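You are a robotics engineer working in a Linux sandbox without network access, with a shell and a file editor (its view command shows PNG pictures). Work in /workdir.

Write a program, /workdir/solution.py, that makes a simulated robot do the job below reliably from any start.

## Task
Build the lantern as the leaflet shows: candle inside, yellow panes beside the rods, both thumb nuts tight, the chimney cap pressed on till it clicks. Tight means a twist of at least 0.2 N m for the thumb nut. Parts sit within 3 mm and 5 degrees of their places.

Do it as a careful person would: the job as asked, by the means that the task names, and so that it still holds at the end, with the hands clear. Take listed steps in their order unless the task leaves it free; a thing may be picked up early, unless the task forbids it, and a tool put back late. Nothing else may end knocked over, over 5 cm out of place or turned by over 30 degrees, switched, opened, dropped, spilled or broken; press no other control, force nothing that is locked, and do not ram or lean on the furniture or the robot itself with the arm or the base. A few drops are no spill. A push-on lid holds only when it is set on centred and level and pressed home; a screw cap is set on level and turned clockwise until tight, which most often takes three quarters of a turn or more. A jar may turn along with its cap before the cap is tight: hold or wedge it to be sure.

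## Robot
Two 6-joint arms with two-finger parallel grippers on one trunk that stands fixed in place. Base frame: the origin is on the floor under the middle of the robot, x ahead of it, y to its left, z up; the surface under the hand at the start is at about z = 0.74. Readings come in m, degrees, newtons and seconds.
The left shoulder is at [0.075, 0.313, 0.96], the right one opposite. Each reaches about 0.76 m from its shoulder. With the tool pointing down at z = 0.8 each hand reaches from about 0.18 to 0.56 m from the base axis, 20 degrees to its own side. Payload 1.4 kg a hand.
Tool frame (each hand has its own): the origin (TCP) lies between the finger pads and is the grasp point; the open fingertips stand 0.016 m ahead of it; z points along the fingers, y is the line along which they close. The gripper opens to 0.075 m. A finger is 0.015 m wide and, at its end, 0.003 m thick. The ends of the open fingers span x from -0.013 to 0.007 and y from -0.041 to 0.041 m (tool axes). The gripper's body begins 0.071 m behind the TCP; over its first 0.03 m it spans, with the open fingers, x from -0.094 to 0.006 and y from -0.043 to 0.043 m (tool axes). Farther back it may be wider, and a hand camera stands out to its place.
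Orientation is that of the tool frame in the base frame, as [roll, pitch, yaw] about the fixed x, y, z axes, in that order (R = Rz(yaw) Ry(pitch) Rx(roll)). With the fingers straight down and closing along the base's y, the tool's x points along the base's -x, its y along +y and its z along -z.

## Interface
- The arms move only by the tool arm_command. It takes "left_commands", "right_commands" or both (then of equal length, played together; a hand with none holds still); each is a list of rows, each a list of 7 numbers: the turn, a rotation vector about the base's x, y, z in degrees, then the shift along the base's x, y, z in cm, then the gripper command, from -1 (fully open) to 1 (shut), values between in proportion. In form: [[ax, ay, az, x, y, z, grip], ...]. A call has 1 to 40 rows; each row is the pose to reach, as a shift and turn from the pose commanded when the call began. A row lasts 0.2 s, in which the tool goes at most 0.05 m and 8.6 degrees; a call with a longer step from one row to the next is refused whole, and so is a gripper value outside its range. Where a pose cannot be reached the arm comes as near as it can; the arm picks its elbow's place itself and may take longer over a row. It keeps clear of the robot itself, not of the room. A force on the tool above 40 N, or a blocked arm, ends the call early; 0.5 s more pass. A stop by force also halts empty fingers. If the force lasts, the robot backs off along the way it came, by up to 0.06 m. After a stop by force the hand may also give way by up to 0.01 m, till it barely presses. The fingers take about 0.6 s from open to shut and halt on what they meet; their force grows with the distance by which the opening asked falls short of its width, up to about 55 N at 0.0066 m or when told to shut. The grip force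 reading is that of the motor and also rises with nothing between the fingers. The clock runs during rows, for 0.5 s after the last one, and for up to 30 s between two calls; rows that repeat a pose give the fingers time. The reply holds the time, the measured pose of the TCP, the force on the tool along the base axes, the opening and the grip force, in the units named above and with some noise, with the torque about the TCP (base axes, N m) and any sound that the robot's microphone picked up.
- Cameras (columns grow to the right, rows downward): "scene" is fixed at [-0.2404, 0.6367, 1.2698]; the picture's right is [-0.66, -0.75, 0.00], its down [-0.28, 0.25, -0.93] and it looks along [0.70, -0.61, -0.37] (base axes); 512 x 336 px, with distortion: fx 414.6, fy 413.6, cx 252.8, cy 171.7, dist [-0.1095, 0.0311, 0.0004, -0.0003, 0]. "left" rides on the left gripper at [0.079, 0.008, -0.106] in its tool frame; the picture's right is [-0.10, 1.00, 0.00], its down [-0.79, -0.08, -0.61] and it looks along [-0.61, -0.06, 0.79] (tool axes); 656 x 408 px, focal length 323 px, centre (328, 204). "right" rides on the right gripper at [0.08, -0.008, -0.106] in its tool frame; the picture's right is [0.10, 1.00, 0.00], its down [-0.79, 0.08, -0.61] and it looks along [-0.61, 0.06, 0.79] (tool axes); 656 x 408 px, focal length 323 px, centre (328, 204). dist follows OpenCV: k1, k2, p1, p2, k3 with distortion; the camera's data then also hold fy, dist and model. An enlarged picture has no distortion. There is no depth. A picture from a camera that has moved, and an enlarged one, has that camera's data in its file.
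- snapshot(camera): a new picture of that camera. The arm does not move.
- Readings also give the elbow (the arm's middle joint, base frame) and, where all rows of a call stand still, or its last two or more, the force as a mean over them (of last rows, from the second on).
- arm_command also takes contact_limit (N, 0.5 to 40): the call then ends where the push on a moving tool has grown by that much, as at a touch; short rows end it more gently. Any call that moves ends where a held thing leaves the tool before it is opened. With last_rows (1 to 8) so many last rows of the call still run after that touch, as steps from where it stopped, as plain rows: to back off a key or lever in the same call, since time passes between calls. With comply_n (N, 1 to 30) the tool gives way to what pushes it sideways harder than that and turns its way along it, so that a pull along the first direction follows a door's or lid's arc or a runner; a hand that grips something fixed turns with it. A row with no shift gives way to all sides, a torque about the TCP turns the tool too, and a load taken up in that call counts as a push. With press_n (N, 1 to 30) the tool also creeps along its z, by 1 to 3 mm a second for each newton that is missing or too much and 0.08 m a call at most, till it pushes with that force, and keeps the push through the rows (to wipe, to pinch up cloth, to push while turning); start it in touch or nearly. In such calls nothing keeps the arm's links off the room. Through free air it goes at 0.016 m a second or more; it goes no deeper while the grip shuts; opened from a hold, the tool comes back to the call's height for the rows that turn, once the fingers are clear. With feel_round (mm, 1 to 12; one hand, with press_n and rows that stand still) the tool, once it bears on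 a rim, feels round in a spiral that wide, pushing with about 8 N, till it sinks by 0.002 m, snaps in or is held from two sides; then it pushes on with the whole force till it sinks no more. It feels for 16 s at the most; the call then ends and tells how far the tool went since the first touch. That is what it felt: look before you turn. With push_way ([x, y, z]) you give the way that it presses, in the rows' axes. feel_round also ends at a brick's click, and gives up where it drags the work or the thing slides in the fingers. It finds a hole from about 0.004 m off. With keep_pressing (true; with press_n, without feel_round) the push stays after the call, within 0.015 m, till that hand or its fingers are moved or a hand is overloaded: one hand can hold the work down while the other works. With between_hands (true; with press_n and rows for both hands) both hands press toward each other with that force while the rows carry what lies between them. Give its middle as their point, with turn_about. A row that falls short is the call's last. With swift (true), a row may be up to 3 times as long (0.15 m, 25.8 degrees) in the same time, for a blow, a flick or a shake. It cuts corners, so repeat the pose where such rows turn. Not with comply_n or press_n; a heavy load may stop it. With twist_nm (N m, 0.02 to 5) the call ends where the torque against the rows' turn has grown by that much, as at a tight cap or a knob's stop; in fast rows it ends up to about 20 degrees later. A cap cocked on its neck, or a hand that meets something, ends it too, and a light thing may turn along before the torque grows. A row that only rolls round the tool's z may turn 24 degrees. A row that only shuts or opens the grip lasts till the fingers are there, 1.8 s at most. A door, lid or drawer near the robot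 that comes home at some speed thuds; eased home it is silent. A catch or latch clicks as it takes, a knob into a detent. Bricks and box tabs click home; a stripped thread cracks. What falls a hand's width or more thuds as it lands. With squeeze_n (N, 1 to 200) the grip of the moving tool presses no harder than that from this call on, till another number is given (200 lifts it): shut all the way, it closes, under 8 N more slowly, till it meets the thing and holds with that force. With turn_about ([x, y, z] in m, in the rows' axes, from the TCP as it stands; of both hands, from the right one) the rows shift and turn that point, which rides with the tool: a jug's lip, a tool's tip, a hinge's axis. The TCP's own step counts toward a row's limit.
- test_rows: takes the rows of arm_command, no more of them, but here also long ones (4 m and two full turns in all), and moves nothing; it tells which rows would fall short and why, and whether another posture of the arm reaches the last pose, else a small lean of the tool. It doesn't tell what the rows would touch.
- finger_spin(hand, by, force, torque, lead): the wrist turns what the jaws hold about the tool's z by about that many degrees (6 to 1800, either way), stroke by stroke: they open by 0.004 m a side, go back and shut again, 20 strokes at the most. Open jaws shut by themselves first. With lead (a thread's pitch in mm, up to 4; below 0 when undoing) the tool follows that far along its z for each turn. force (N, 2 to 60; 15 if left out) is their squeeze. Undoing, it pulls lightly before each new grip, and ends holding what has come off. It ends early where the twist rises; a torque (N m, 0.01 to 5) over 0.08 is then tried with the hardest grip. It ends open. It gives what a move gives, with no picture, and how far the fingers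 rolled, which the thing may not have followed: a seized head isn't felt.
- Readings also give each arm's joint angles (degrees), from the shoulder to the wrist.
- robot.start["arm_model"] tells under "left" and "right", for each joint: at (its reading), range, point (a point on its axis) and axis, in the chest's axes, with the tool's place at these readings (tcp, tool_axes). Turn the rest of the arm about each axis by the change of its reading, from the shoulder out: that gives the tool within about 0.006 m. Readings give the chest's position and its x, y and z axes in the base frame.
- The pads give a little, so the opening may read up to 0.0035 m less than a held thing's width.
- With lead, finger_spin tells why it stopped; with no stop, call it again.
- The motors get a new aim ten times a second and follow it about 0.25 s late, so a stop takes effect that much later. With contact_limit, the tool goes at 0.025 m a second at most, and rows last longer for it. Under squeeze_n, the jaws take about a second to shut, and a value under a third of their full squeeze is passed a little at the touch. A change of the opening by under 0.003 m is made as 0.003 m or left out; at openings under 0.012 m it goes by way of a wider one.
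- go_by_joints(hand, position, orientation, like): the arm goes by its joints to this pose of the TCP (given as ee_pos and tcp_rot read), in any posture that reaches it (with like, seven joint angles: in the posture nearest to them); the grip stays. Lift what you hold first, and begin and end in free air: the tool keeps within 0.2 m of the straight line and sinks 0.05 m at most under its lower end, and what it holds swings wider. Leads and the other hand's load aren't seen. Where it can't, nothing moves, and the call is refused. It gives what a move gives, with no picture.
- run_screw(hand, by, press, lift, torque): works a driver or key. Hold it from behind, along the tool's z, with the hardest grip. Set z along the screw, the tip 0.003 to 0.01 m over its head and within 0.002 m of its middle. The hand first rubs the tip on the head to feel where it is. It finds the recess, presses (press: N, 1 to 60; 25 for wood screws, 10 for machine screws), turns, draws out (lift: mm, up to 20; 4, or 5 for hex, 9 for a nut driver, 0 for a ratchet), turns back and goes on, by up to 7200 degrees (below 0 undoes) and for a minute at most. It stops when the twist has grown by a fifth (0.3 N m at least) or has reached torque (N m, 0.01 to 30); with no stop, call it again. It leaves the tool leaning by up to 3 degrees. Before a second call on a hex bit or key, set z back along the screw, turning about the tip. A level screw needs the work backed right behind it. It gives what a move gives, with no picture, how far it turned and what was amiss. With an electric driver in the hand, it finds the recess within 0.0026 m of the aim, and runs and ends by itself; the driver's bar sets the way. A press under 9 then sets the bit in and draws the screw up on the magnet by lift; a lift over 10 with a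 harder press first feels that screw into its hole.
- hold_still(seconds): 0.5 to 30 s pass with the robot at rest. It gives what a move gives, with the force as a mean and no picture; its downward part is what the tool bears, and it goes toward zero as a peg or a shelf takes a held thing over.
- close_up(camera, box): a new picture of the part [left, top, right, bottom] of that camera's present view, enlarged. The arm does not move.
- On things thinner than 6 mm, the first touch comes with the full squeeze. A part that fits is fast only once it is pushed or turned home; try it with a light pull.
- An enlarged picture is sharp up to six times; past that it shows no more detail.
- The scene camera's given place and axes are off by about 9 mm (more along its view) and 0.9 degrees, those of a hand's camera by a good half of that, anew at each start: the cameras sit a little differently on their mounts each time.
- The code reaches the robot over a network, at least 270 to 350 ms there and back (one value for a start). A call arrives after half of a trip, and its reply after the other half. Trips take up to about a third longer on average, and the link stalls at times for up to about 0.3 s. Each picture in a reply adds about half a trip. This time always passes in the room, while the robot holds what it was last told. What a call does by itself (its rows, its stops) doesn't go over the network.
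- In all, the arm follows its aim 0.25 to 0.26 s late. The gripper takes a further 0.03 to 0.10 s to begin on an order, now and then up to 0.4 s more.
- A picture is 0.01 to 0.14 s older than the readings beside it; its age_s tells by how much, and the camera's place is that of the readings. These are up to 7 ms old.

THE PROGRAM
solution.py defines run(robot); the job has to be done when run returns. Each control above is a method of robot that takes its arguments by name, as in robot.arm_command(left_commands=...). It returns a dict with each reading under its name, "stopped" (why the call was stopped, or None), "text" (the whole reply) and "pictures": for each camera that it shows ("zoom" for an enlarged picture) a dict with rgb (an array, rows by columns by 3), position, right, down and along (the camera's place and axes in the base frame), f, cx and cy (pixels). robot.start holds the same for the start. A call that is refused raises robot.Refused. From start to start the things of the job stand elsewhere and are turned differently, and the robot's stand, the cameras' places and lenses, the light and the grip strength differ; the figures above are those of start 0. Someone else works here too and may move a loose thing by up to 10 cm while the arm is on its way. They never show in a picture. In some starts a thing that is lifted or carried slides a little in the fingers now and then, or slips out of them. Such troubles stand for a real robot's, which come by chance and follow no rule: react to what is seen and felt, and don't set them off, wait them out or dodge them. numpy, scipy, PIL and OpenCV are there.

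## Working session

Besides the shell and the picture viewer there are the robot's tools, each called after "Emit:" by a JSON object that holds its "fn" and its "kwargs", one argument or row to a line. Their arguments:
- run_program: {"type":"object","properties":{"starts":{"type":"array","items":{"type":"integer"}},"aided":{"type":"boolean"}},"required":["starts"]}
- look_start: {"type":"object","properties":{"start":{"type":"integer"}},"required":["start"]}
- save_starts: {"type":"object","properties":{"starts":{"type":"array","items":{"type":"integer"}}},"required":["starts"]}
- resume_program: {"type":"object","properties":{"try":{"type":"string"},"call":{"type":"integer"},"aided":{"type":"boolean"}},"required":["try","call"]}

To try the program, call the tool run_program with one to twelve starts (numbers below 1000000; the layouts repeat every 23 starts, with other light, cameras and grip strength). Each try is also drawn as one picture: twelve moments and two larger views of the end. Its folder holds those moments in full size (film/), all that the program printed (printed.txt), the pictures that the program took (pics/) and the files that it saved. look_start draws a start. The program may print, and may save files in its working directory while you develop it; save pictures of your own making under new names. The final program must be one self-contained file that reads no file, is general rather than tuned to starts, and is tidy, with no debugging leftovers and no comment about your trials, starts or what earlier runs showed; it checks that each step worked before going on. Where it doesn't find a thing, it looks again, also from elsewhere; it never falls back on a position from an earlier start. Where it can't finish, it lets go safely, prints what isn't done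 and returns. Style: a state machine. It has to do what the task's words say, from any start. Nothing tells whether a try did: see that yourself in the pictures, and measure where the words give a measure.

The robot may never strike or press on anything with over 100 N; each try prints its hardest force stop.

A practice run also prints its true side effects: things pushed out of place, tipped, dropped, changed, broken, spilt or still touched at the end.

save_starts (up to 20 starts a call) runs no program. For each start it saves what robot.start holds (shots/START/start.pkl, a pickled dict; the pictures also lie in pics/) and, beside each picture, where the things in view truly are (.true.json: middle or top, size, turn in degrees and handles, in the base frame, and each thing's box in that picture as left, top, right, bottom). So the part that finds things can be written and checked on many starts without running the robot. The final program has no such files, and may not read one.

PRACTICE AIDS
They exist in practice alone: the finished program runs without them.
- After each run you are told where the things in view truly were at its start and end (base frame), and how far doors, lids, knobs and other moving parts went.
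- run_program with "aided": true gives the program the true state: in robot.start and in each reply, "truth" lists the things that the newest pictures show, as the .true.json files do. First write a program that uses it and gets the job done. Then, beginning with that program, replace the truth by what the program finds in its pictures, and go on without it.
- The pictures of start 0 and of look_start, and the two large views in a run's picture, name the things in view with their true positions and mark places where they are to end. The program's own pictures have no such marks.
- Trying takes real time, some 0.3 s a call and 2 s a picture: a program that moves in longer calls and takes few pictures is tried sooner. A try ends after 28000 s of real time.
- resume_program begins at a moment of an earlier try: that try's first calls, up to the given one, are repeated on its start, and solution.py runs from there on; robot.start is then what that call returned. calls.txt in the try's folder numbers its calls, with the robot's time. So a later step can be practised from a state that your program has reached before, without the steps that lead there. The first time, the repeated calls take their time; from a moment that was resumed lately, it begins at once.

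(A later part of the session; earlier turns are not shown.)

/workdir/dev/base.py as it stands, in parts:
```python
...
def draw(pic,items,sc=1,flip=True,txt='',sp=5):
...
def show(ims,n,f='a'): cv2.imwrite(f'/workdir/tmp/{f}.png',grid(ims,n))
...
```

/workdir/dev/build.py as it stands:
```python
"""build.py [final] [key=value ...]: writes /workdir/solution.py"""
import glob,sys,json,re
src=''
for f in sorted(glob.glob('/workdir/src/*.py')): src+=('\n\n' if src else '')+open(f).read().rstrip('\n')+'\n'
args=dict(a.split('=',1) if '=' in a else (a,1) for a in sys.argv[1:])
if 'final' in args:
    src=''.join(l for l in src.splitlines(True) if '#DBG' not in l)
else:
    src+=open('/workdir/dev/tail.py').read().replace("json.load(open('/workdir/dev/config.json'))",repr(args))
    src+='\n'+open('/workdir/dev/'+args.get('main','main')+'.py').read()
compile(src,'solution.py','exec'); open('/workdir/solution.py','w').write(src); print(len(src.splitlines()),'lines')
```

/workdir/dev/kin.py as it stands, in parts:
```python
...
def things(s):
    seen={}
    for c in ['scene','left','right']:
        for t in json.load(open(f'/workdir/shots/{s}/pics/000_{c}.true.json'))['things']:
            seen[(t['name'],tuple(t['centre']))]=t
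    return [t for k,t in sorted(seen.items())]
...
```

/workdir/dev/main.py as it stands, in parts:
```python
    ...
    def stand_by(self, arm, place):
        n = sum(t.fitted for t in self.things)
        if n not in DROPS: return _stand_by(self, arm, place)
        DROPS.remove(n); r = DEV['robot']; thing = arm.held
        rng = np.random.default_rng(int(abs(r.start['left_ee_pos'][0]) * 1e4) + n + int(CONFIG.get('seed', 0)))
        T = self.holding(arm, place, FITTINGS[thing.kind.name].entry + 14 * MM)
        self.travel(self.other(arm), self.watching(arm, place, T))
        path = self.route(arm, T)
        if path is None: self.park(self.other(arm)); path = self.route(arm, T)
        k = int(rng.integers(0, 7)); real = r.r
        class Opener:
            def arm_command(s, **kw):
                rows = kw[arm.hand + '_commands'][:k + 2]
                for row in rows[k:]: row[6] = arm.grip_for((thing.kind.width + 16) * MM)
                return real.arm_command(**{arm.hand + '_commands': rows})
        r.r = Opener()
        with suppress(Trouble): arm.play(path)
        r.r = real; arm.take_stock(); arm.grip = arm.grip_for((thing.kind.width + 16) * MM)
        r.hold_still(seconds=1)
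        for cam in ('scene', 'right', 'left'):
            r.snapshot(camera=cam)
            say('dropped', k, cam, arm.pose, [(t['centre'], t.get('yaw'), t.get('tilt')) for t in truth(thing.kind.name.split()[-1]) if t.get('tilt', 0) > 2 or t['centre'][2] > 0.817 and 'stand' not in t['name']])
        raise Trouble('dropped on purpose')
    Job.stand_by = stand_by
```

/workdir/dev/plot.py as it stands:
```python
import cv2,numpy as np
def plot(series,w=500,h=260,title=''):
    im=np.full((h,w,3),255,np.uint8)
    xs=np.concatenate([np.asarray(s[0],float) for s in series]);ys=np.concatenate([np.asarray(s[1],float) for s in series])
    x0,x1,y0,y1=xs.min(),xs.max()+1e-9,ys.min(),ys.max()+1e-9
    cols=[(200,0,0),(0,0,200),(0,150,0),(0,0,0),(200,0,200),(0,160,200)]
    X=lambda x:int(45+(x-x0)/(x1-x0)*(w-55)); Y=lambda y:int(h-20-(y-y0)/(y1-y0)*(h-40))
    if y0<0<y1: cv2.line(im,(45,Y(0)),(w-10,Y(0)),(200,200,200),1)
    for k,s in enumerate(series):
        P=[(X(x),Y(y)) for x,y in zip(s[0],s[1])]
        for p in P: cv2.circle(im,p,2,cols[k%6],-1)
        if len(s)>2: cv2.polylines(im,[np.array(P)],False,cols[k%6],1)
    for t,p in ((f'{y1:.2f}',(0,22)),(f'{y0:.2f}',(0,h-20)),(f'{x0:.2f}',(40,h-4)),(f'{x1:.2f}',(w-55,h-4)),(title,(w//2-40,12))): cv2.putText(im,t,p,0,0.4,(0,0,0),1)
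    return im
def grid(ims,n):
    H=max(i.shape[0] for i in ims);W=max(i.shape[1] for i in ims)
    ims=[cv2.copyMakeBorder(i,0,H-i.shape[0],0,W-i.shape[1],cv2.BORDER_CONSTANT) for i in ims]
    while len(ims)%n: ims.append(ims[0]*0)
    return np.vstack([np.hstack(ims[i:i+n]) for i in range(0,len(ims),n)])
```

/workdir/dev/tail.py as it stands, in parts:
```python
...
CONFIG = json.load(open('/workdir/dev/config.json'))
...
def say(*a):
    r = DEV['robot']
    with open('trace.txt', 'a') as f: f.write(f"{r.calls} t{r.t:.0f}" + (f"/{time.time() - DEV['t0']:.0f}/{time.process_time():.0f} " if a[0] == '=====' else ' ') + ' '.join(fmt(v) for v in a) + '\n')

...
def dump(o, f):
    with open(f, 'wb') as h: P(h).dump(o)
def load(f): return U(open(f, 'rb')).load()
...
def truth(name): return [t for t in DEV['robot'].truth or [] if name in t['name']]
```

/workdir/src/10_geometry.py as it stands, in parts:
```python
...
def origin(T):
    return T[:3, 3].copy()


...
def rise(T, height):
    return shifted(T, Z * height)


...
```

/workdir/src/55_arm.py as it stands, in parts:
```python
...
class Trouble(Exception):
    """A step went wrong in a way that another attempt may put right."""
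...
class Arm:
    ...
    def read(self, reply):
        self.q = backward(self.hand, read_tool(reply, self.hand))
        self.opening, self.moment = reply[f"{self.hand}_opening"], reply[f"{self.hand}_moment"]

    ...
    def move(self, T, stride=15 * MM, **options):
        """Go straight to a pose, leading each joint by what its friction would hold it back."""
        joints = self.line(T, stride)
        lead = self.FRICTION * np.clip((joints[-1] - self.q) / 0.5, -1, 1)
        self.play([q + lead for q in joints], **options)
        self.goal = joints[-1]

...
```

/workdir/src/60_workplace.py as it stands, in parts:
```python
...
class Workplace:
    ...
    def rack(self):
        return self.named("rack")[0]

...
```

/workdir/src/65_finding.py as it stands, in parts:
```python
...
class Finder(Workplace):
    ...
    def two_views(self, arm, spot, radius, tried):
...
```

Emit:
{"fn": "run_program", "kwargs": {
  "starts": [202,203,204,206],
  "aided": true
}}

```text
start 202: the program ran to its end; ended at 546 s after 233 calls; force stops 0; side effects: none; picture: runs/040_start202/film.png
truly, at the start (base frame, m): lantern base middle [0.481, -0.059, 0.813], turned -98.0 degrees; grooved post middle [0.628, 0.183, 0.812], turned -80.0 degrees; grooved post middle [0.582, 0.175, 0.812], turned -80.0 degrees; grooved post middle [0.537, 0.168, 0.812], turned -80.0 degrees; grooved post middle [0.492, 0.16, 0.812], turned -80.0 degrees; red glass pane middle [0.608, 0.287, 0.802], turned -80.0 degrees; red glass pane middle [0.563, 0.28, 0.802], turned -80.0 degrees; yellow glass pane middle [0.521, 0.272, 0.802], turned -80.0 degrees; yellow glass pane middle [0.475, 0.265, 0.802], turned -80.0 degrees; pillar candle middle [0.483,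 -0.225, 0.78], turned -160.0 degrees; lantern roof middle [0.616, -0.359, 0.781], turned 170.0 degrees; thumb nut middle [0.409, -0.28, 0.747], turned 22.0 degrees; thumb nut middle [0.479, -0.354, 0.757], turned 89.0 degrees; chimney cap middle [0.408, -0.41, 0.752], turned -93.0 degrees; teal t-shirt middle [0.503, 0.489, 0.772], its own corners (two of the hem, then the upper outer ends) [[0.424, 0.485, 0.741], [0.496, 0.493, 0.741], [0.552, 0.391, 0.741], [0.448, 0.566, 0.741]], the middle of its top edge [0.587, 0.466, 0.745], 20% lying open; square parts board middle [0.555, -0.329, 0.745], turned -91.0 degrees
truly, at the end (base frame, m): lantern base middle [0.282, -0.018, 0.813], turned -98.0 degrees; grooved post middle [0.225, -0.06, 0.808], turned 171.0 degrees; grooved post middle [0.407, -0.032, 0.747], turned 135.0 degrees; grooved post middle [0.324, -0.074, 0.808], turned 171.0 degrees; grooved post middle [0.503, 0.023, 0.747], turned -147.0 degrees; red glass pane middle [0.608, 0.287, 0.802], turned -80.0 degrees; red glass pane middle [0.563, 0.28, 0.802], turned -80.0 degrees; yellow glass pane middle [0.521, 0.272, 0.802], turned -80.0 degrees; yellow glass pane middle [0.475, 0.265, 0.802], turned -80.0 degrees; pillar candle middle [0.282, -0.018, 0.794], turned -108.0 degrees; lantern roof middle [0.616, -0.359, 0.781], turned 170.0 degrees; thumb nut middle [0.409, -0.28, 0.747], turned 22.0 degrees; thumb nut middle [0.479, -0.354, 0.757], turned 89.0 degrees; chimney cap middle [0.408, -0.41, 0.752], turned -93.0 degrees; square parts board middle [0.555, -0.329, 0.745], turned -91.0 degrees; pane stand middle [0.548, 0.237, 0.757], turned -80.0 degrees

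start 203: the program ran to its end; ended at 526 s after 232 calls; force stops 0; side effects: none; picture: runs/040_start203/film.png
truly, at the start (base frame, m): lantern base middle [0.486, -0.028, 0.813], turned -85.0 degrees; grooved post middle [0.626, 0.181, 0.812], turned -80.0 degrees; grooved post middle [0.581, 0.173, 0.812], turned -80.0 degrees; grooved post middle [0.536, 0.165, 0.812], turned -80.0 degrees; grooved post middle [0.49, 0.157, 0.812], turned -80.0 degrees; red glass pane middle [0.606, 0.285, 0.802], turned -80.0 degrees; red glass pane middle [0.56, 0.277, 0.802], turned -80.0 degrees; yellow glass pane middle [0.518, 0.269, 0.802], turned -80.0 degrees; yellow glass pane middle [0.473, 0.261, 0.802], turned -80.0 degrees; pillar candle middle [0.372, -0.185, 0.77], turned -25.0 degrees; lantern roof middle [0.652, -0.412, 0.781], turned -118.0 degrees; thumb nut middle [0.371, -0.264, 0.747], turned 89.0 degrees; thumb nut middle [0.483, -0.359, 0.757], turned 90.0 degrees; chimney cap middle [0.452, -0.447, 0.758], turned 56.0 degrees; teal t-shirt middle [0.503, 0.489, 0.772], its own corners (two of the hem, then the upper outer ends) [[0.424, 0.485, 0.741], [0.496, 0.493, 0.741], [0.552, 0.391, 0.741], [0.448, 0.566, 0.741]], the middle of its top edge [0.587, 0.467, 0.745], 20% lying open; square parts board middle [0.558, -0.333, 0.745], turned -90.0 degrees
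truly, at the end (base frame, m): lantern base middle [0.291, -0.015, 0.813], turned -87.0 degrees; grooved post middle [0.626, 0.181, 0.812], turned -80.0 degrees; grooved post middle [0.585, 0.174, 0.812], turned -80.0 degrees; grooved post middle [0.556, 0.17, 0.829], turned -67.0 degrees; grooved post middle [0.344, -0.063, 0.808], turned -177.0 degrees; red glass pane middle [0.606, 0.285, 0.802], turned -80.0 degrees; red glass pane middle [0.56, 0.277, 0.802], turned -80.0 degrees; yellow glass pane middle [0.518, 0.269, 0.802], turned -80.0 degrees; yellow glass pane middle [0.473, 0.261, 0.802], turned -80.0 degrees; pillar candle middle [0.29, -0.015, 0.794], turned -8.0 degrees; lantern roof middle [0.652, -0.412, 0.781], turned -118.0 degrees; thumb nut middle [0.371, -0.264, 0.747], turned 89.0 degrees; thumb nut middle [0.483, -0.359, 0.757], turned 90.0 degrees; chimney cap middle [0.452, -0.447, 0.758], turned 56.0 degrees; pane stand middle [0.546, 0.234, 0.757], turned -80.0 degrees; square parts board middle [0.558, -0.333, 0.745], turned -90.0 degrees

start 204: the program ran to its end; ended at 644 s after 290 calls; force stops 0; side effects: none; picture: runs/040_start204/film.png
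truly, at the start (base frame, m): lantern base middle [0.481, 0.04, 0.813], turned -97.0 degrees; grooved post middle [0.625, 0.273, 0.812], turned -79.0 degrees; grooved post middle [0.58, 0.265, 0.812], turned -79.0 degrees; grooved post middle [0.535, 0.256, 0.812], turned -79.0 degrees; grooved post middle [0.49, 0.248, 0.812], turned -79.0 degrees; red glass pane middle [0.604, 0.377, 0.802], turned -79.0 degrees; red glass pane middle [0.559, 0.369, 0.802], turned -79.0 degrees; yellow glass pane middle [0.517, 0.361, 0.802], turned -79.0 degrees; yellow glass pane middle [0.472, 0.352, 0.802], turned -79.0 degrees; pillar candle middle [0.513, -0.113, 0.78], turned -146.0 degrees; lantern roof middle [0.619, -0.242, 0.781], turned 178.0 degrees; thumb nut middle [0.418, -0.168, 0.747], turned 121.0 degrees; thumb nut middle [0.485, -0.237, 0.757], turned 90.0 degrees; chimney cap middle [0.488, -0.373, 0.752], turned -162.0 degrees; striped cloth middle [0.477, -0.515, 0.761], its own corners [[0.583, -0.501, 0.753], [0.55, -0.593, 0.741], [0.472, -0.566, 0.788], [0.414, -0.419, 0.741]], 25% lying open; teal t-shirt middle [0.503, 0.589, 0.772], its own corners (two of the hem, then the upper outer ends) [[0.424, 0.585, 0.741], [0.496, 0.593, 0.741], [0.552, 0.491, 0.741], [0.448, 0.666, 0.741]], the middle of its top edge [0.587, 0.566, 0.745], 20% lying open
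truly, at the end (base frame, m): lantern base middle [0.27, -0.012, 0.813], turned -95.0 degrees; grooved post middle [0.625, 0.273, 0.812], turned -79.0 degrees; grooved post middle [0.58, 0.265, 0.812], turned -79.0 degrees; grooved post middle [0.432, 0.243, 0.747], turned -145.0 degrees; grooved post middle [0.316, -0.066, 0.808], turned 175.0 degrees; red glass pane middle [0.604, 0.377, 0.802], turned -79.0 degrees; red glass pane middle [0.559, 0.369, 0.802], turned -79.0 degrees; yellow glass pane middle [0.517, 0.361, 0.802], turned -79.0 degrees; yellow glass pane middle [0.472, 0.352, 0.802], turned -79.0 degrees; pillar candle middle [0.27, -0.012, 0.794], turned -92.0 degrees; lantern roof middle [0.619, -0.242, 0.781], turned 178.0 degrees; thumb nut middle [0.418, -0.168, 0.747], turned 121.0 degrees; thumb nut middle [0.485, -0.237, 0.757], turned 90.0 degrees; chimney cap middle [0.488, -0.373, 0.752], turned -162.0 degrees; square parts board middle [0.56, -0.21, 0.745], turned -90.0 degrees; pane stand middle [0.545, 0.325, 0.757], turned -79.0 degrees

start 206: the program ran to its end; ended at 575 s after 245 calls; force stops 0; side effects: none; picture: runs/040_start206/film.png
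truly, at the start (base frame, m): lantern base middle [0.494, 0.069, 0.813], turned -84.0 degrees; grooved post middle [0.622, 0.244, 0.812], turned -89.0 degrees; grooved post middle [0.576, 0.243, 0.812], turned -89.0 degrees; grooved post middle [0.53, 0.242, 0.812], turned -89.0 degrees; grooved post middle [0.484, 0.242, 0.812], turned -89.0 degrees; red glass pane middle [0.619, 0.35, 0.802], turned -89.0 degrees; red glass pane middle [0.573, 0.349, 0.802], turned -89.0 degrees; yellow glass pane middle [0.53, 0.348, 0.802], turned -89.0 degrees; yellow glass pane middle [0.484, 0.348, 0.802], turned -89.0 degrees; pillar candle middle [0.419, -0.093, 0.77], turned -133.0 degrees; lantern roof middle [0.64, -0.268, 0.781], turned -178.0 degrees; thumb nut middle [0.416, -0.21, 0.747], turned 98.0 degrees; thumb nut middle [0.485, -0.237, 0.757], turned 90.0 degrees; chimney cap middle [0.432, -0.37, 0.752], turned 103.0 degrees; square parts board middle [0.56, -0.21, 0.745], turned -90.0 degrees; teal t-shirt middle [0.503, 0.589, 0.772], its own corners (two of the hem, then the upper outer ends) [[0.424, 0.585, 0.741], [0.496, 0.593, 0.741], [0.552, 0.491, 0.741], [0.448, 0.666, 0.741]], the middle of its top edge [0.587, 0.566, 0.745], 20% lying open
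truly, at the end (base frame, m): lantern base middle [0.28, -0.016, 0.813], turned -84.0 degrees; grooved post middle [0.622, 0.244, 0.812], turned -89.0 degrees; grooved post middle [0.576, 0.243, 0.812], turned -89.0 degrees; grooved post middle [0.53, 0.242, 0.812], turned -89.0 degrees; grooved post middle [0.555, 0.135, 0.747], turned 157.0 degrees; red glass pane middle [0.619, 0.35, 0.802], turned -89.0 degrees; red glass pane middle [0.573, 0.349, 0.802], turned -89.0 degrees; yellow glass pane middle [0.53, 0.348, 0.802], turned -89.0 degrees; yellow glass pane middle [0.484, 0.348, 0.802], turned -89.0 degrees; pillar candle middle [0.279, -0.016, 0.794], turned -125.0 degrees; lantern roof middle [0.64, -0.268, 0.781], turned -178.0 degrees; thumb nut middle [0.416, -0.21, 0.747], turned 98.0 degrees; thumb nut middle [0.485, -0.237, 0.757], turned 90.0 degrees; chimney cap middle [0.432, -0.37, 0.752], turned 103.0 degrees; pane stand middle [0.552, 0.309, 0.757], turned -89.0 degrees; lantern leaflet middle [0.802, 0.074, 0.873], turned -93.0 degrees
```

```bash
cd /workdir; for s in 202 203; do echo "#### $s"; grep -a 'dropped.* left\|TROUBLE\|found post\|candidates..,post\|identify post\|seen_at\|= regrip\|= leave\|Trace\|Error' runs/040_start$s/trace.txt | cut -c1-210; done
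```

```text
#### 202
87 t200/239/34 ===== leave 
104 t234 dropped 6 left [[456.6  62.4 929.5] yaw 156.0 lean 157.5] [([0.503, 0.023, 0.747], -147.0, 90)]
104 t234 TROUBLE insert dropped on purpose
111 t246 seen_at post share 0.32 n 948 [[492.8 177.4 745.2] yaw 11.2 lean 7.6] [ 2.38 11.4  -5.32 -7.56  0.41  0.88] 0.5929
117 t262 identify post share 0.51 n 1095 [[538.7 -23.1 744.2] yaw 22.5 lean 90.7]  [(0.51, 'post', 91), (0.51, 'post', 89), (np.float64(0.15), 'post', 1), (np.float64(0.13), 'post', 1)]
123 t277 identify post share 0.77 n 1105 [[475.9  78.8 741.9] yaw 18.2 lean 88.2]  [(0.77, 'post', 88), (0.77, 'post', 92), (np.float64(0.14), 'post', 1), (np.float64(0.13), 'post', 2)]
123 t277 found post [[475.9  78.8 741.9] yaw 18.2 lean 88.2]
147 t336/415/51 ===== leave 
164 t372 dropped 6 left [[418.3  38.  938. ] yaw 142.5 lean 154.9] [([0.407, -0.032, 0.747], 135.0, 90), ([0.503, 0.023, 0.747], -147.0, 90)]
164 t372 TROUBLE insert dropped on purpose
171 t387 seen_at post share 0.67 n 644 [[604.3 192.4 749.1] yaw 7.4 lean 5.7] [23.17  5.88 -2.06  1.47  5.27 -2.62] 0.5932
177 t404 identify post share 0.38 n 1063 [[443.3  19.  749.3] yaw -41.4 lean 89.6]  [(0.38, 'post', 90), (0.37, 'post', 90), (np.float64(0.16), 'post', 1), (np.float64(0.15), 'post', 2)]
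183 t418 identify post share 0.28 n 1145 [[380.9 -52.9 731.3] yaw 50.5 lean 1.4]  [(0.31, 'post', 1), (np.float64(0.3), 'post', 1), (np.float64(0.17), 'post', 89), (np.float64(0.12), 'post', 85)]
197 t446 identify post share 0.35 n 933 [[441.6  23.1 751.1] yaw -174.2 lean 87.7]  [(0.35, 'post', 88), (0.35, 'post', 92), (np.float64(0.25), 'post', 1), (np.float64(0.22), 'post', 1)]
203 t460 identify post share 0.61 n 927 [[380.9 -73.4 747.7] yaw 0.8 lean 88.6]  [(0.61, 'post', 89), (0.61, 'post', 90), (np.float64(0.2), 'post', 1), (np.float64(0.16), 'post', 1)]
207 t473 identify post share 0.39 n 1054 [[380.3 -78.5 743.3] yaw 178.1 lean 90.7]  [(0.39, 'post', 91), (0.39, 'post', 89), (np.float64(0.12), 'post', 3), (np.float64(0.11), 'post', 2)]
211 t485 identify post share 0.85 n 175 [[344.1 -41.2 745.3] yaw -20.8 lean 91.3]  [(0.85, 'post', 91), (0.31, 'post', 88), (0.24, 'post', 0), (np.float64(0.13), 'post', 1)]
211 t485 found post [[344.1 -41.2 745.3] yaw -20.8 lean 91.3]
228 t540/665/94 ===== leave 
233 t544/673/95 ===== regrip post
233 t544 TROUBLE regrip no way to take the post
233 t544/677/99 ===== regrip post
233 t544 TROUBLE regrip no way to take the post
233 t544/681/103 ===== regrip post
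233 t544 TROUBLE regrip no way to take the post
233 t544/685/107 ===== regrip post
233 t544 TROUBLE regrip no way to take the post
#### 203
94 t217/270/38 ===== leave 
111 t254 dropped 5 left [[446.3  22.2 937.8] yaw 147.3 lean 161.9] []
111 t254 TROUBLE insert dropped on purpose
118 t267 seen_at post share 0.44 n 899 [[507.5 168.3 756.8] yaw 10.5 lean 5.4] [24.03  9.1   6.92 -3.63 -4.01  0.13] 0.4983
124 t282 identify post share 0.96 n 948 [[465.7  45.2 740.3] yaw 62.6 lean 0.6]  [(0.99, 'post', 1), (0.98, 'post', 0), (0.47, 'post', 99), (0.43, 'post', 78)]
124 t282 found post [[465.7  45.2 740.3] yaw 62.6 lean 0.6]
140 t322/407/53 ===== leave 
157 t360 dropped 1 left [[488.6 133.3 961.8] yaw 178.1 lean 152.5] [([0.585, 0.174, 0.812], -80.0, 5), ([0.556, 0.17, 0.829], -67.0, 24)]
157 t360 TROUBLE insert dropped on purpose
164 t374 seen_at post share 0.60 n 933 [[543.4 173.7 767.2] yaw 11.7 lean 11.0] [14.61  7.65 17.42 -7.1  -8.68  0.87] 0.811
170 t391 identify post share 0.17 n 862 [[751.4 -85.7 722.6] yaw -51.2 lean 90.6]  [(np.float64(0.08), 'post', 91), (np.float64(0.07), 'post', 90), (np.float64(0.03), 'post', 3), (np.float64(0.03), 'post', 2)]
184 t419 TROUBLE find not to be seen: post
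188 t427 seen_at post share 0.61 n 676 [[540.9 158.5 743.1] yaw 14.8 lean 8.9] [ 9.52 -6.9  -6.65 -5.71  6.56  4.74] 0.9285
194 t444 identify post share 0.31 n 998 [[783.7  -3.3 753.7] yaw -9.7 lean 87.8]  [(np.float64(0.19), 'post', 88), (np.float64(0.18), 'post', 92), (np.float64(0.04), 'post', 1), (np.float64(0.04), 'post', 2)]
208 t472 TROUBLE find not to be seen: post
212 t480 seen_at post share 0.56 n 740 [[520.  160.6 738.4] yaw 11.2 lean 10.2] [-10.59  -1.11 -11.46  -2.17   9.76   1.07] 0.6182
218 t497 identify post share 0.14 n 1133 [[725.2 -71.  714.9] yaw 24.8 lean 4.9]  [(np.float64(0.06), 'post', 5), (np.float64(0.05), 'post', 94), (np.float64(0.04), 'post', 2), (np.float64(0.04), 'post', 86)]
232 t525 TROUBLE find not to be seen: post
```

```bash
cd /workdir; for s in 204 206; do echo "#### $s"; grep -a 'dropped.* left\|TROUBLE\|found post\|candidates..,post\|identify post\|seen_at\|= regrip\|= leave\|Trace\|Error' runs/040_start$s/trace.txt | cut -c1-170; done; cat dev/v.py; ls runs/040_start202/dbg | grep ident
```

```text
#### 204
95 t227/290/39 ===== leave 
112 t261 dropped 6 left [[484.9 147.2 930. ] yaw 158.4 lean 157.8] []
112 t261 TROUBLE insert dropped on purpose
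119 t273 seen_at post share 0.54 n 632 [[527.9 258.3 744.1] yaw 6.4 lean 0.8] [28.35  7.77 -6.05 -0.    0.61 -3.87] 0.5116
125 t286 identify post share 0.97 n 912 [[493.4 170.  741. ] yaw 76.4 lean 0.1]  [(1.0, 'post', 0), (0.84, 'post', 1), (0.31, 'post', 88), (0.31, 'post', 92)]
125 t286 found post [[493.4 170.  741. ] yaw 76.4 lean 0.1]
153 t348/462/53 ===== leave 
171 t396 dropped 3 left [[508.  215.8 976.1] yaw -176.9 lean 158.9] [([0.509, 0.249, 0.836], -80.0, 0)]
171 t396 TROUBLE insert dropped on purpose
178 t409 seen_at post share 0.56 n 879 [[526.6 247.6 754.4] yaw 4.3 lean 1.4] [-21.15  -2.88   4.05  -0.39  -1.54  -6.09] 0.8158
188 t433 identify post share 0.58 n 717 [[519.1 253.4 765.2] yaw -1.6 lean 0.3]  [(np.float64(0.58), 'post', 0), (np.float64(0.31), 'post', 1), (np.float64(0.01), 'post',
192 t442 identify post share 0.41 n 699 [[566.6 249.  743.2] yaw 15.8 lean 0.3]  [(np.float64(0.43), 'post', 0), (np.float64(0.42), 'post', 0), (np.float64(0.1), 'post', 
198 t454 identify post share 0.41 n 1084 [[473.8 185.9 747.5] yaw -156.8 lean 89.8]  [(0.41, 'post', 90), (0.41, 'post', 90), (np.float64(0.09), 'post', 2), (np.float64(0
202 t461 identify post share 0.27 n 1027 [[487.8 206.4 745. ] yaw 25.6 lean 90.6]  [(0.27, 'post', 91), (0.27, 'post', 90), (np.float64(0.22), 'post', 1), (np.float64(0.1
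208 t473 identify post share 0.37 n 1048 [[413.2 294.2 745.3] yaw 49.6 lean 90.6]  [(0.37, 'post', 91), (0.35, 'post', 90), (np.float64(0.17), 'post', 2), (np.float64(0.1
212 t480 identify post share 0.27 n 1153 [[486.3 204.8 746. ] yaw -176.2 lean 89.5]  [(0.27, 'post', 90), (0.27, 'post', 91), (np.float64(0.24), 'post', 1), (np.float64(0
218 t492 TROUBLE find not to be seen: post
222 t502 seen_at post share 0.35 n 819 [[551.5 250.3 748.4] yaw 6.7 lean 5.3] [ 3.86 -4.66 -1.84 -3.12 -4.53 -3.77] 0.318
228 t516 identify post share 0.43 n 1032 [[410.6 292.4 745.9] yaw 69.6 lean 90.8]  [(0.43, 'post', 91), (0.43, 'post', 89), (np.float64(0.24), 'post', 2), (np.float64(0.1
232 t522 identify post share 0.31 n 1052 [[487.4 200.8 745.4] yaw 81.0 lean 88.0]  [(0.31, 'post', 88), (0.3, 'post', 92), (np.float64(0.14), 'post', 1), (np.float64(0.09
238 t536 identify post share 0.43 n 921 [[408.7 290.7 750.2] yaw 82.8 lean 92.0]  [(0.43, 'post', 92), (0.43, 'post', 88), (np.float64(0.16), 'post', 3), (np.float64(0.14
242 t545 identify post share 0.29 n 882 [[445.7 249.  730. ] yaw 24.7 lean 1.9]  [(np.float64(0.29), 'post', 2), (0.22, 'post', 88), (0.22, 'post', 91), (np.float64(0.21)
254 t568 TROUBLE find not to be seen: post
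258 t576 seen_at post share 0.39 n 651 [[544.7 257.4 743.7] yaw 10.5 lean 3.3] [-1.52  3.57 -6.55 -3.26  0.84  0.18] 0.2994
264 t590 identify post share 0.39 n 1065 [[474.9 186.7 745. ] yaw 53.0 lean 89.8]  [(0.39, 'post', 90), (0.39, 'post', 90), (np.float64(0.12), 'post', 3), (np.float64(0.1
268 t598 identify post share 0.28 n 986 [[486.5 203.9 743.3] yaw 29.9 lean 90.4]  [(0.28, 'post', 90), (0.27, 'post', 90), (0.26, 'post', 3), (np.float64(0.21), 'post', 2
274 t612 identify post share 0.35 n 1082 [[483.6 190.4 738.1] yaw 67.6 lean 88.8]  [(0.35, 'post', 89), (0.34, 'post', 91), (0.26, 'post', 2), (np.float64(0.23), 'post', 
278 t619 identify post share 0.28 n 1045 [[423.8 277.7 726.7] yaw 15.6 lean 0.7]  [(np.float64(0.22), 'post', 1), (np.float64(0.16), 'post', 95), (np.float64(0.12), 'post
290 t643 TROUBLE find not to be seen: post
#### 206
89 t207/257/37 ===== leave 
106 t243 dropped 5 left [[483.6 164.  920.9] yaw 154.2 lean 156.9] [([0.555, 0.135, 0.747], 157.0, 90)]
106 t243 TROUBLE insert dropped on purpose
113 t256 seen_at post share 0.55 n 800 [[481.3 249.1 751.1] yaw 3.0 lean 1.0] [-3.27  2.6   0.53 -0.3  -1.    1.7 ] 0.2837
119 t270 identify post share 0.54 n 833 [[503.2 157.  752.4] yaw 121.6 lean 94.2]  [(0.54, 'post', 94), (0.52, 'post', 85), (np.float64(0.3), 'post', 1), (np.float64(0.23
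123 t280 identify post share 0.43 n 863 [[617.9 120.3 748.2] yaw 116.2 lean 87.6]  [(0.43, 'post', 88), (0.43, 'post', 92), (0.24, 'post', 1), (np.float64(0.11), 'post', 
129 t294 identify post share 0.30 n 879 [[614.7 122.9 753.1] yaw -159.6 lean 87.0]  [(0.3, 'post', 87), (0.3, 'post', 93), (np.float64(0.08), 'post', 2), (np.float64(0.07
135 t307 identify post share 0.29 n 1053 [[503.7 149.7 743.4] yaw 86.1 lean 90.2]  [(0.29, 'post', 90), (0.29, 'post', 90), (np.float64(0.27), 'post', 1), (np.float64(0.2
143 t328 identify post share 0.34 n 890 [[497.  157.7 745.2] yaw 72.6 lean 89.8]  [(0.34, 'post', 90), (0.33, 'post', 90), (np.float64(0.17), 'post', 3), (np.float64(0.17
151 t345 identify post share 0.30 n 1103 [[498.  151.  748.5] yaw -30.7 lean 87.4]  [(0.3, 'post', 87), (0.3, 'post', 92), (np.float64(0.17), 'post', 2), (np.float64(0.14
153 t350 TROUBLE find not to be seen: post
157 t359 seen_at post share 0.40 n 847 [[491.9 249.6 748. ] yaw -1.7 lean 2.7] [ 7.38  2.89 -2.5  -0.75 -2.67 -2.96] 0.3013
163 t373 identify post share 0.53 n 883 [[468.4 170.8 745.5] yaw -83.1 lean 89.3]  [(0.53, 'post', 89), (0.45, 'post', 93), (np.float64(0.19), 'post', 2), (np.float64(0.1
167 t381 identify post share 0.57 n 835 [[493.1 162.4 753.3] yaw 154.1 lean 94.2]  [(0.57, 'post', 94), (0.57, 'post', 86), (np.float64(0.12), 'post', 1), (np.float64(0.1
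173 t392 identify post share 0.22 n 850 [[585.  121.1 762.7] yaw -130.3 lean 89.1]  [(0.22, 'post', 89), (0.21, 'post', 89), (np.float64(0.15), 'post', 2), (np.float64(0.
179 t406 identify post share 0.37 n 1076 [[528.6 154.9 726.5] yaw 70.7 lean 1.2]  [(np.float64(0.37), 'post', 1), (np.float64(0.31), 'post', 82), (np.float64(0.28), 'post
183 t418 identify post share 0.24 n 1003 [[607.3 114.3 747.6] yaw -117.0 lean 90.1]  [(np.float64(0.24), 'post', 90), (np.float64(0.22), 'post', 90), (np.float64(0.16), '
191 t438 identify post share 0.40 n 1029 [[618.5 122.8 741. ] yaw -3.1 lean 93.0]  [(0.4, 'post', 93), (0.39, 'post', 88), (np.float64(0.15), 'post', 1), (np.float64(0.11
197 t450 TROUBLE find not to be seen: post
201 t459 seen_at post share 0.34 n 742 [[503.7 242.4 745.1] yaw -1.0 lean 3.4] [19.02 -4.6  -5.39 -0.72 -3.36 -2.25] 0.4631
207 t477 identify post share 0.60 n 776 [[509.1 155.9 740. ] yaw 70.7 lean 0.5]  [(0.63, 'post', 1), (0.35, 'post', 91), (0.33, 'post', 88), (np.float64(0.26), 'post', 1)
211 t486 identify post share 0.36 n 829 [[487.1 160.5 745.7] yaw 52.9 lean 89.1]  [(0.36, 'post', 89), (0.36, 'post', 91), (np.float64(0.13), 'post', 0), (np.float64(0.12
217 t499 identify post share 0.31 n 672 [[487.5 171.6 745.9] yaw 134.8 lean 96.6]  [(0.31, 'post', 97), (np.float64(0.29), 'post', 2), (0.27, 'post', 92), (np.float64(0.1
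223 t517 identify post share 0.31 n 971 [[513.3 150.6 744.8] yaw 179.4 lean 92.1]  [(0.31, 'post', 92), (0.3, 'post', 88), (np.float64(0.16), 'post', 1), (np.float64(0.14
227 t530 identify post share 0.46 n 954 [[507.1 160.3 736. ] yaw 70.8 lean 1.4]  [(0.49, 'post', 1), (np.float64(0.45), 'post', 2), (0.33, 'post', 86), (0.33, 'post', 96)
235 t549 identify post share 0.25 n 977 [[506.7 155.3 741. ] yaw 75.5 lean 0.8]  [(0.28, 'post', 1), (np.float64(0.26), 'post', 85), (0.24, 'post', 1), (np.float64(0.24),
243 t570 identify post share 0.46 n 1042 [[626.4 117.6 751.6] yaw -45.9 lean 94.2]  [(0.46, 'post', 94), (0.46, 'post', 86), (np.float64(0.15), 'post', 2), (np.float64(0.
245 t574 TROUBLE find not to be seen: post
"""v.py RUN ncols scale pattern... : draws saved fits"""
from base import *
ims=[]
for run in sys.argv[1].split(','):
  for d in sorted(glob.glob(f'/workdir/runs/{run}')):
    for pat in sys.argv[4:]:
        for f in sorted(glob.glob(f'{d}/dbg/*{pat}*.pkl')):
            label,ps,shape,fit,more,tr=load(f)
            for p in ps:
                items=[(shape,fit.pose)] if fit else []
                ims.append(draw(p,items,float(sys.argv[3]),txt=d.split('start')[-1]+' '+os.path.basename(f)[:-4]+(f' {fit.share:.2f}' if fit else '')))
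show(ims,int(sys.argv[2]))
034_identify_nut.pkl
038_identify_nut.pkl
042_identify_candle.pkl
048_identify_cap.pkl
117_identify_post.pkl
123_identify_post.pkl
177_identify_post.pkl
183_identify_post.pkl
197_identify_post.pkl
203_identify_post.pkl
207_identify_post.pkl
211_identify_post.pkl
```

```bash
cd /workdir/dev; cat > x_.py <<'E'
from base import *
ims=[]
for run,n in (('202','117'),('202','177'),('206','119'),('206','123'),('204','188'),('204','198')):
    label,ps,shape,fit,more,tr=load(f'/workdir/runs/040_start{run}/dbg/{n}_identify_post.pkl')
    for p in ps: ims.append(draw(p,[(shape,fit.pose)],0.55,txt=run+' '+n,sp=14))
show(ims,4)
E
python3 x_.py
```

```text
(no output)
```

View /workdir/tmp/a.png

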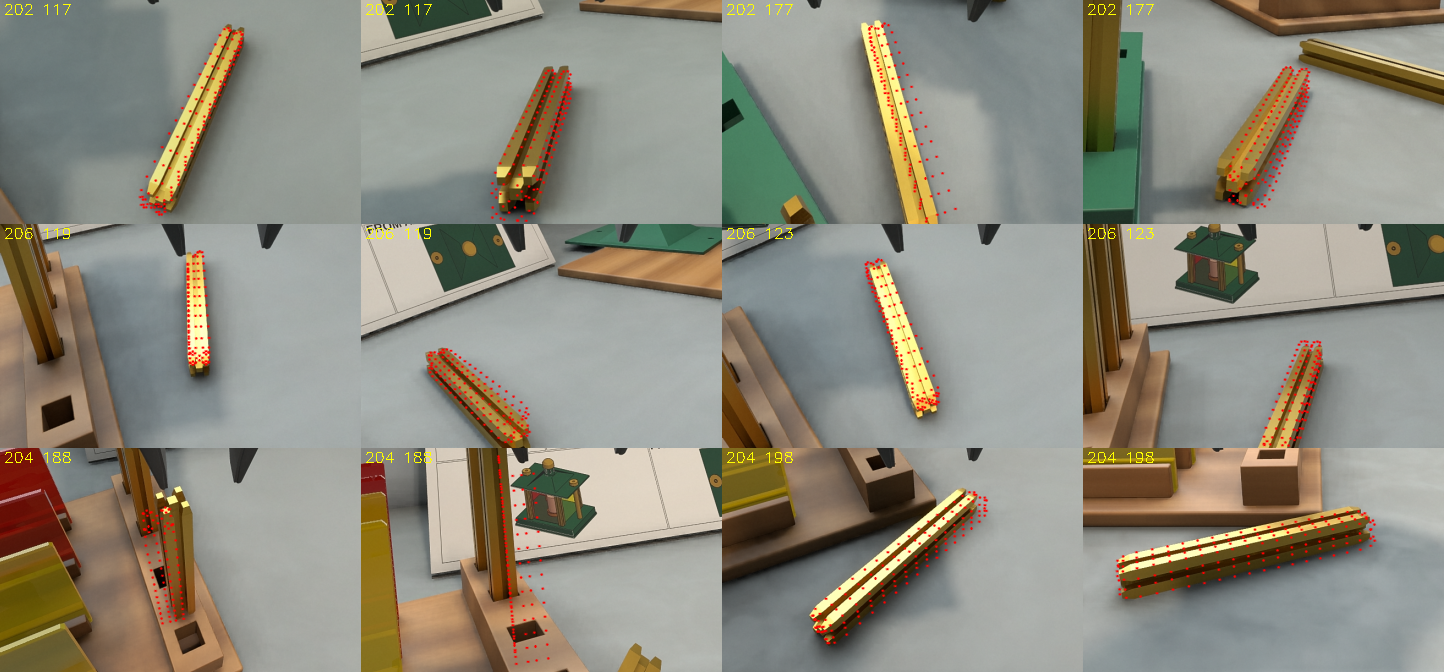

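```bash
cd /workdir; python3 - <<'E'
s=open('dev/main.py').read()
s=s.replace("k = int(rng.integers(0, 7))","k = int(rng.integers(0, 6))")
s=s.replace("""        raise Trouble('dropped on purpose')
""","""        if 'pretend' in CONFIG:
            arm.held = arm.busy_with = None; arm.move(rise(arm.pose, 0.03))
            spot = origin(thing.pose); spot[2] = 0.77; spot[:2] = (spot[:2] + (self.rack.pose @ thing.slot)[:2, 3]) / 2
            self.things.remove(thing)
            dump((self.two_views(arm, spot, 0.12, []), r.truth, thing.kind), f'dbg/drop{n}.pkl')
            say('landed', k, [(t['name'][:3], t['centre'], t.get('yaw'), t.get('tilt'), t.get('foot_top_z')) for t in truth('glass') if t.get('tilt', 0) > 3 or abs(t['centre'][2] - 0.802) > 0.002], self.rack.pose)
            self.things.append(thing); thing.parent, thing.local, thing.fitted = self.base, place, True
            self.part = None
            if not DROPS: self.setbacks = 1000
        raise Trouble('dropped on purpose')
""")
open('dev/main.py','w').write(s)
E
python3 dev/build.py setbacks=3 drop=5,6,7,8 pretend
```

```text
2516 lines
```

Emit:
{"fn": "run_program", "kwargs": {
  "starts": [202,203,204,206],
  "aided": true
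}}

```text
start 202: the program ran to its end; ended at 1035 s after 486 calls; force stops 0; side effects: none; picture: runs/041_start202/film.png
truly, at the start (base frame, m): lantern base middle [0.481, -0.059, 0.813], turned -98.0 degrees; grooved post middle [0.628, 0.183, 0.812], turned -80.0 degrees; grooved post middle [0.582, 0.175, 0.812], turned -80.0 degrees; grooved post middle [0.537, 0.168, 0.812], turned -80.0 degrees; grooved post middle [0.492, 0.16, 0.812], turned -80.0 degrees; red glass pane middle [0.608, 0.287, 0.802], turned -80.0 degrees; red glass pane middle [0.563, 0.28, 0.802], turned -80.0 degrees; yellow glass pane middle [0.521, 0.272, 0.802], turned -80.0 degrees; yellow glass pane middle [0.475, 0.265, 0.802], turned -80.0 degrees; pillar candle middle [0.483, -0.225, 0.78], turned -160.0 degrees; lantern roof middle [0.616, -0.359, 0.781], turned 170.0 degrees; thumb nut middle [0.409, -0.28, 0.747], turned 22.0 degrees; thumb nut middle [0.479, -0.354, 0.757], turned 89.0 degrees; chimney cap middle [0.408, -0.41, 0.752], turned -93.0 degrees; teal t-shirt middle [0.503, 0.489, 0.772], its own corners (two of the hem, then the upper outer ends) [[0.424, 0.485, 0.741], [0.496, 0.493, 0.741], [0.552, 0.391, 0.741], [0.448, 0.566, 0.741]], the middle of its top edge [0.587, 0.466, 0.745], 20% lying open; square parts board middle [0.555, -0.329, 0.745], turned -91.0 degrees
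truly, at the end (base frame, m): lantern base middle [0.281, -0.019, 0.813], turned -98.0 degrees; grooved post middle [0.238, 0.038, 0.808], turned 172.0 degrees; grooved post middle [0.338, 0.023, 0.808], turned -99.0 degrees; grooved post middle [0.224, -0.061, 0.808], turned 171.0 degrees; grooved post middle [0.323, -0.076, 0.808], turned 172.0 degrees; red glass pane middle [0.522, 0.212, 0.775], turned -84.0 degrees; red glass pane middle [0.44, 0.215, 0.817], turned -86.0 degrees; yellow glass pane middle [0.41, 0.274, 0.802], turned -82.0 degrees; yellow glass pane middle [0.338, 0.17, 0.764], turned -81.0 degrees; pillar candle middle [0.28, -0.019, 0.794], turned -157.0 degrees; lantern roof middle [0.616, -0.359, 0.781], turned 170.0 degrees; thumb nut middle [0.409, -0.28, 0.747], turned 22.0 degrees; thumb nut middle [0.479, -0.354, 0.757], turned 89.0 degrees; chimney cap middle [0.408, -0.41, 0.752], turned -93.0 degrees; pane stand middle [0.441, 0.237, 0.757], turned -82.0 degrees; teal t-shirt middle [0.503, 0.489, 0.772], its own corners (two of the hem, then the upper outer ends) [[0.424, 0.485, 0.741], [0.496, 0.493, 0.741], [0.552, 0.391, 0.741], [0.448, 0.566, 0.741]], the middle of its top edge [0.587, 0.466, 0.745], 20% lying open

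start 203: the program ran to its end; ended at 692 s after 294 calls; force stops 0; side effects: none; picture: runs/041_start203/film.png
truly, at the start (base frame, m): lantern base middle [0.486, -0.028, 0.813], turned -85.0 degrees; grooved post middle [0.626, 0.181, 0.812], turned -80.0 degrees; grooved post middle [0.581, 0.173, 0.812], turned -80.0 degrees; grooved post middle [0.536, 0.165, 0.812], turned -80.0 degrees; grooved post middle [0.49, 0.157, 0.812], turned -80.0 degrees; red glass pane middle [0.606, 0.285, 0.802], turned -80.0 degrees; red glass pane middle [0.56, 0.277, 0.802], turned -80.0 degrees; yellow glass pane middle [0.518, 0.269, 0.802], turned -80.0 degrees; yellow glass pane middle [0.473, 0.261, 0.802], turned -80.0 degrees; pillar candle middle [0.372, -0.185, 0.77], turned -25.0 degrees; lantern roof middle [0.652, -0.412, 0.781], turned -118.0 degrees; thumb nut middle [0.371, -0.264, 0.747], turned 89.0 degrees; thumb nut middle [0.483, -0.359, 0.757], turned 90.0 degrees; chimney cap middle [0.452, -0.447, 0.758], turned 56.0 degrees; teal t-shirt middle [0.503, 0.489, 0.772], its own corners (two of the hem, then the upper outer ends) [[0.424, 0.485, 0.741], [0.496, 0.493, 0.741], [0.552, 0.391, 0.741], [0.448, 0.566, 0.741]], the middle of its top edge [0.587, 0.467, 0.745], 20% lying open; square parts board middle [0.558, -0.333, 0.745], turned -90.0 degrees
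truly, at the end (base frame, m): lantern base middle [0.288, -0.015, 0.813], turned -85.0 degrees; grooved post middle [0.235, 0.031, 0.808], turned -175.0 degrees; grooved post middle [0.334, 0.039, 0.808], turned -175.0 degrees; grooved post middle [0.243, -0.069, 0.808], turned -175.0 degrees; grooved post middle [0.342, -0.061, 0.808], turned -175.0 degrees; red glass pane middle [0.428, 0.167, 0.775], turned -91.0 degrees; red glass pane middle [0.462, 0.272, 0.802], turned -81.0 degrees; yellow glass pane middle [0.418, 0.266, 0.803], turned -81.0 degrees; yellow glass pane middle [0.329, 0.313, 0.759], turned -10.0 degrees; pillar candle middle [0.288, -0.016, 0.794], turned -6.0 degrees; lantern roof middle [0.652, -0.412, 0.781], turned -118.0 degrees; thumb nut middle [0.371, -0.264, 0.747], turned 89.0 degrees; thumb nut middle [0.483, -0.359, 0.757], turned 90.0 degrees; chimney cap middle [0.452, -0.447, 0.758], turned 56.0 degrees; pane stand middle [0.448, 0.233, 0.757], turned -81.0 degrees; teal t-shirt middle [0.503, 0.489, 0.772], its own corners (two of the hem, then the upper outer ends) [[0.424, 0.485, 0.741], [0.496, 0.493, 0.741], [0.552, 0.391, 0.741], [0.448, 0.566, 0.741]], the middle of its top edge [0.587, 0.467, 0.745], 20% lying open

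start 204: the program ran to its end; ended at 759 s after 291 calls; force stops 0; side effects: none; picture: runs/041_start204/film.png
truly, at the start (base frame, m): lantern base middle [0.481, 0.04, 0.813], turned -97.0 degrees; grooved post middle [0.625, 0.273, 0.812], turned -79.0 degrees; grooved post middle [0.58, 0.265, 0.812], turned -79.0 degrees; grooved post middle [0.535, 0.256, 0.812], turned -79.0 degrees; grooved post middle [0.49, 0.248, 0.812], turned -79.0 degrees; red glass pane middle [0.604, 0.377, 0.802], turned -79.0 degrees; red glass pane middle [0.559, 0.369, 0.802], turned -79.0 degrees; yellow glass pane middle [0.517, 0.361, 0.802], turned -79.0 degrees; yellow glass pane middle [0.472, 0.352, 0.802], turned -79.0 degrees; pillar candle middle [0.513, -0.113, 0.78], turned -146.0 degrees; lantern roof middle [0.619, -0.242, 0.781], turned 178.0 degrees; thumb nut middle [0.418, -0.168, 0.747], turned 121.0 degrees; thumb nut middle [0.485, -0.237, 0.757], turned 90.0 degrees; chimney cap middle [0.488, -0.373, 0.752], turned -162.0 degrees; striped cloth middle [0.477, -0.515, 0.761], its own corners [[0.583, -0.501, 0.753], [0.55, -0.593, 0.741], [0.472, -0.566, 0.788], [0.414, -0.419, 0.741]], 25% lying open; teal t-shirt middle [0.503, 0.589, 0.772], its own corners (two of the hem, then the upper outer ends) [[0.424, 0.585, 0.741], [0.496, 0.593, 0.741], [0.552, 0.491, 0.741], [0.448, 0.666, 0.741]], the middle of its top edge [0.587, 0.566, 0.745], 20% lying open
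truly, at the end (base frame, m): lantern base middle [0.272, -0.013, 0.813], turned -93.0 degrees; grooved post middle [0.224, 0.04, 0.808], turned 177.0 degrees; grooved post middle [0.325, 0.034, 0.808], turned -93.0 degrees; grooved post middle [0.219, -0.06, 0.808], turned 177.0 degrees; grooved post middle [0.318, -0.066, 0.808], turned 177.0 degrees; red glass pane middle [0.477, 0.38, 0.774], turned -90.0 degrees; red glass pane middle [0.457, 0.307, 0.774], turned -87.0 degrees; yellow glass pane middle [0.392, 0.362, 0.802], turned -80.0 degrees; yellow glass pane middle [0.347, 0.352, 0.802], turned -80.0 degrees; pillar candle middle [0.271, -0.013, 0.794], turned -120.0 degrees; lantern roof middle [0.619, -0.242, 0.781], turned 178.0 degrees; thumb nut middle [0.418, -0.168, 0.747], turned 121.0 degrees; thumb nut middle [0.485, -0.237, 0.757], turned 90.0 degrees; chimney cap middle [0.488, -0.373, 0.752], turned -162.0 degrees; pane stand middle [0.424, 0.327, 0.757], turned -80.0 degrees; teal t-shirt middle [0.503, 0.589, 0.772], its own corners (two of the hem, then the upper outer ends) [[0.424, 0.585, 0.741], [0.496, 0.593, 0.741], [0.552, 0.491, 0.741], [0.448, 0.666, 0.741]], the middle of its top edge [0.587, 0.566, 0.745], 20% lying open

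start 206: the program ran to its end; ended at 679 s after 277 calls; force stops 0; side effects: none; picture: runs/041_start206/film.png
truly, at the start (base frame, m): lantern base middle [0.494, 0.069, 0.813], turned -84.0 degrees; grooved post middle [0.622, 0.244, 0.812], turned -89.0 degrees; grooved post middle [0.576, 0.243, 0.812], turned -89.0 degrees; grooved post middle [0.53, 0.242, 0.812], turned -89.0 degrees; grooved post middle [0.484, 0.242, 0.812], turned -89.0 degrees; red glass pane middle [0.619, 0.35, 0.802], turned -89.0 degrees; red glass pane middle [0.573, 0.349, 0.802], turned -89.0 degrees; yellow glass pane middle [0.53, 0.348, 0.802], turned -89.0 degrees; yellow glass pane middle [0.484, 0.348, 0.802], turned -89.0 degrees; pillar candle middle [0.419, -0.093, 0.77], turned -133.0 degrees; lantern roof middle [0.64, -0.268, 0.781], turned -178.0 degrees; thumb nut middle [0.416, -0.21, 0.747], turned 98.0 degrees; thumb nut middle [0.485, -0.237, 0.757], turned 90.0 degrees; chimney cap middle [0.432, -0.37, 0.752], turned 103.0 degrees; square parts board middle [0.56, -0.21, 0.745], turned -90.0 degrees; teal t-shirt middle [0.503, 0.589, 0.772], its own corners (two of the hem, then the upper outer ends) [[0.424, 0.585, 0.741], [0.496, 0.593, 0.741], [0.552, 0.491, 0.741], [0.448, 0.666, 0.741]], the middle of its top edge [0.587, 0.566, 0.745], 20% lying open
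truly, at the end (base frame, m): lantern base middle [0.282, -0.019, 0.813], turned -85.0 degrees; grooved post middle [0.228, 0.027, 0.808], turned -175.0 degrees; grooved post middle [0.328, 0.035, 0.808], turned -175.0 degrees; grooved post middle [0.237, -0.073, 0.808], turned -174.0 degrees; grooved post middle [0.336, -0.064, 0.808], turned -175.0 degrees; red glass pane middle [0.513, 0.33, 0.818], turned -89.0 degrees; red glass pane middle [0.473, 0.269, 0.775], turned -123.0 degrees; yellow glass pane middle [0.346, 0.123, 0.754], turned -2.0 degrees; yellow glass pane middle [0.314, 0.35, 0.747], turned -91.0 degrees; pillar candle middle [0.282, -0.019, 0.794], turned -129.0 degrees; lantern roof middle [0.64, -0.268, 0.781], turned -178.0 degrees; thumb nut middle [0.416, -0.21, 0.747], turned 98.0 degrees; thumb nut middle [0.485, -0.237, 0.757], turned 90.0 degrees; chimney cap middle [0.432, -0.37, 0.752], turned 103.0 degrees; pane stand middle [0.444, 0.308, 0.757], turned -91.0 degrees; teal t-shirt middle [0.503, 0.589, 0.772], its own corners (two of the hem, then the upper outer ends) [[0.424, 0.585, 0.741], [0.496, 0.593, 0.741], [0.552, 0.491, 0.741], [0.448, 0.666, 0.741]], the middle of its top edge [0.587, 0.566, 0.745], 20% lying open
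```

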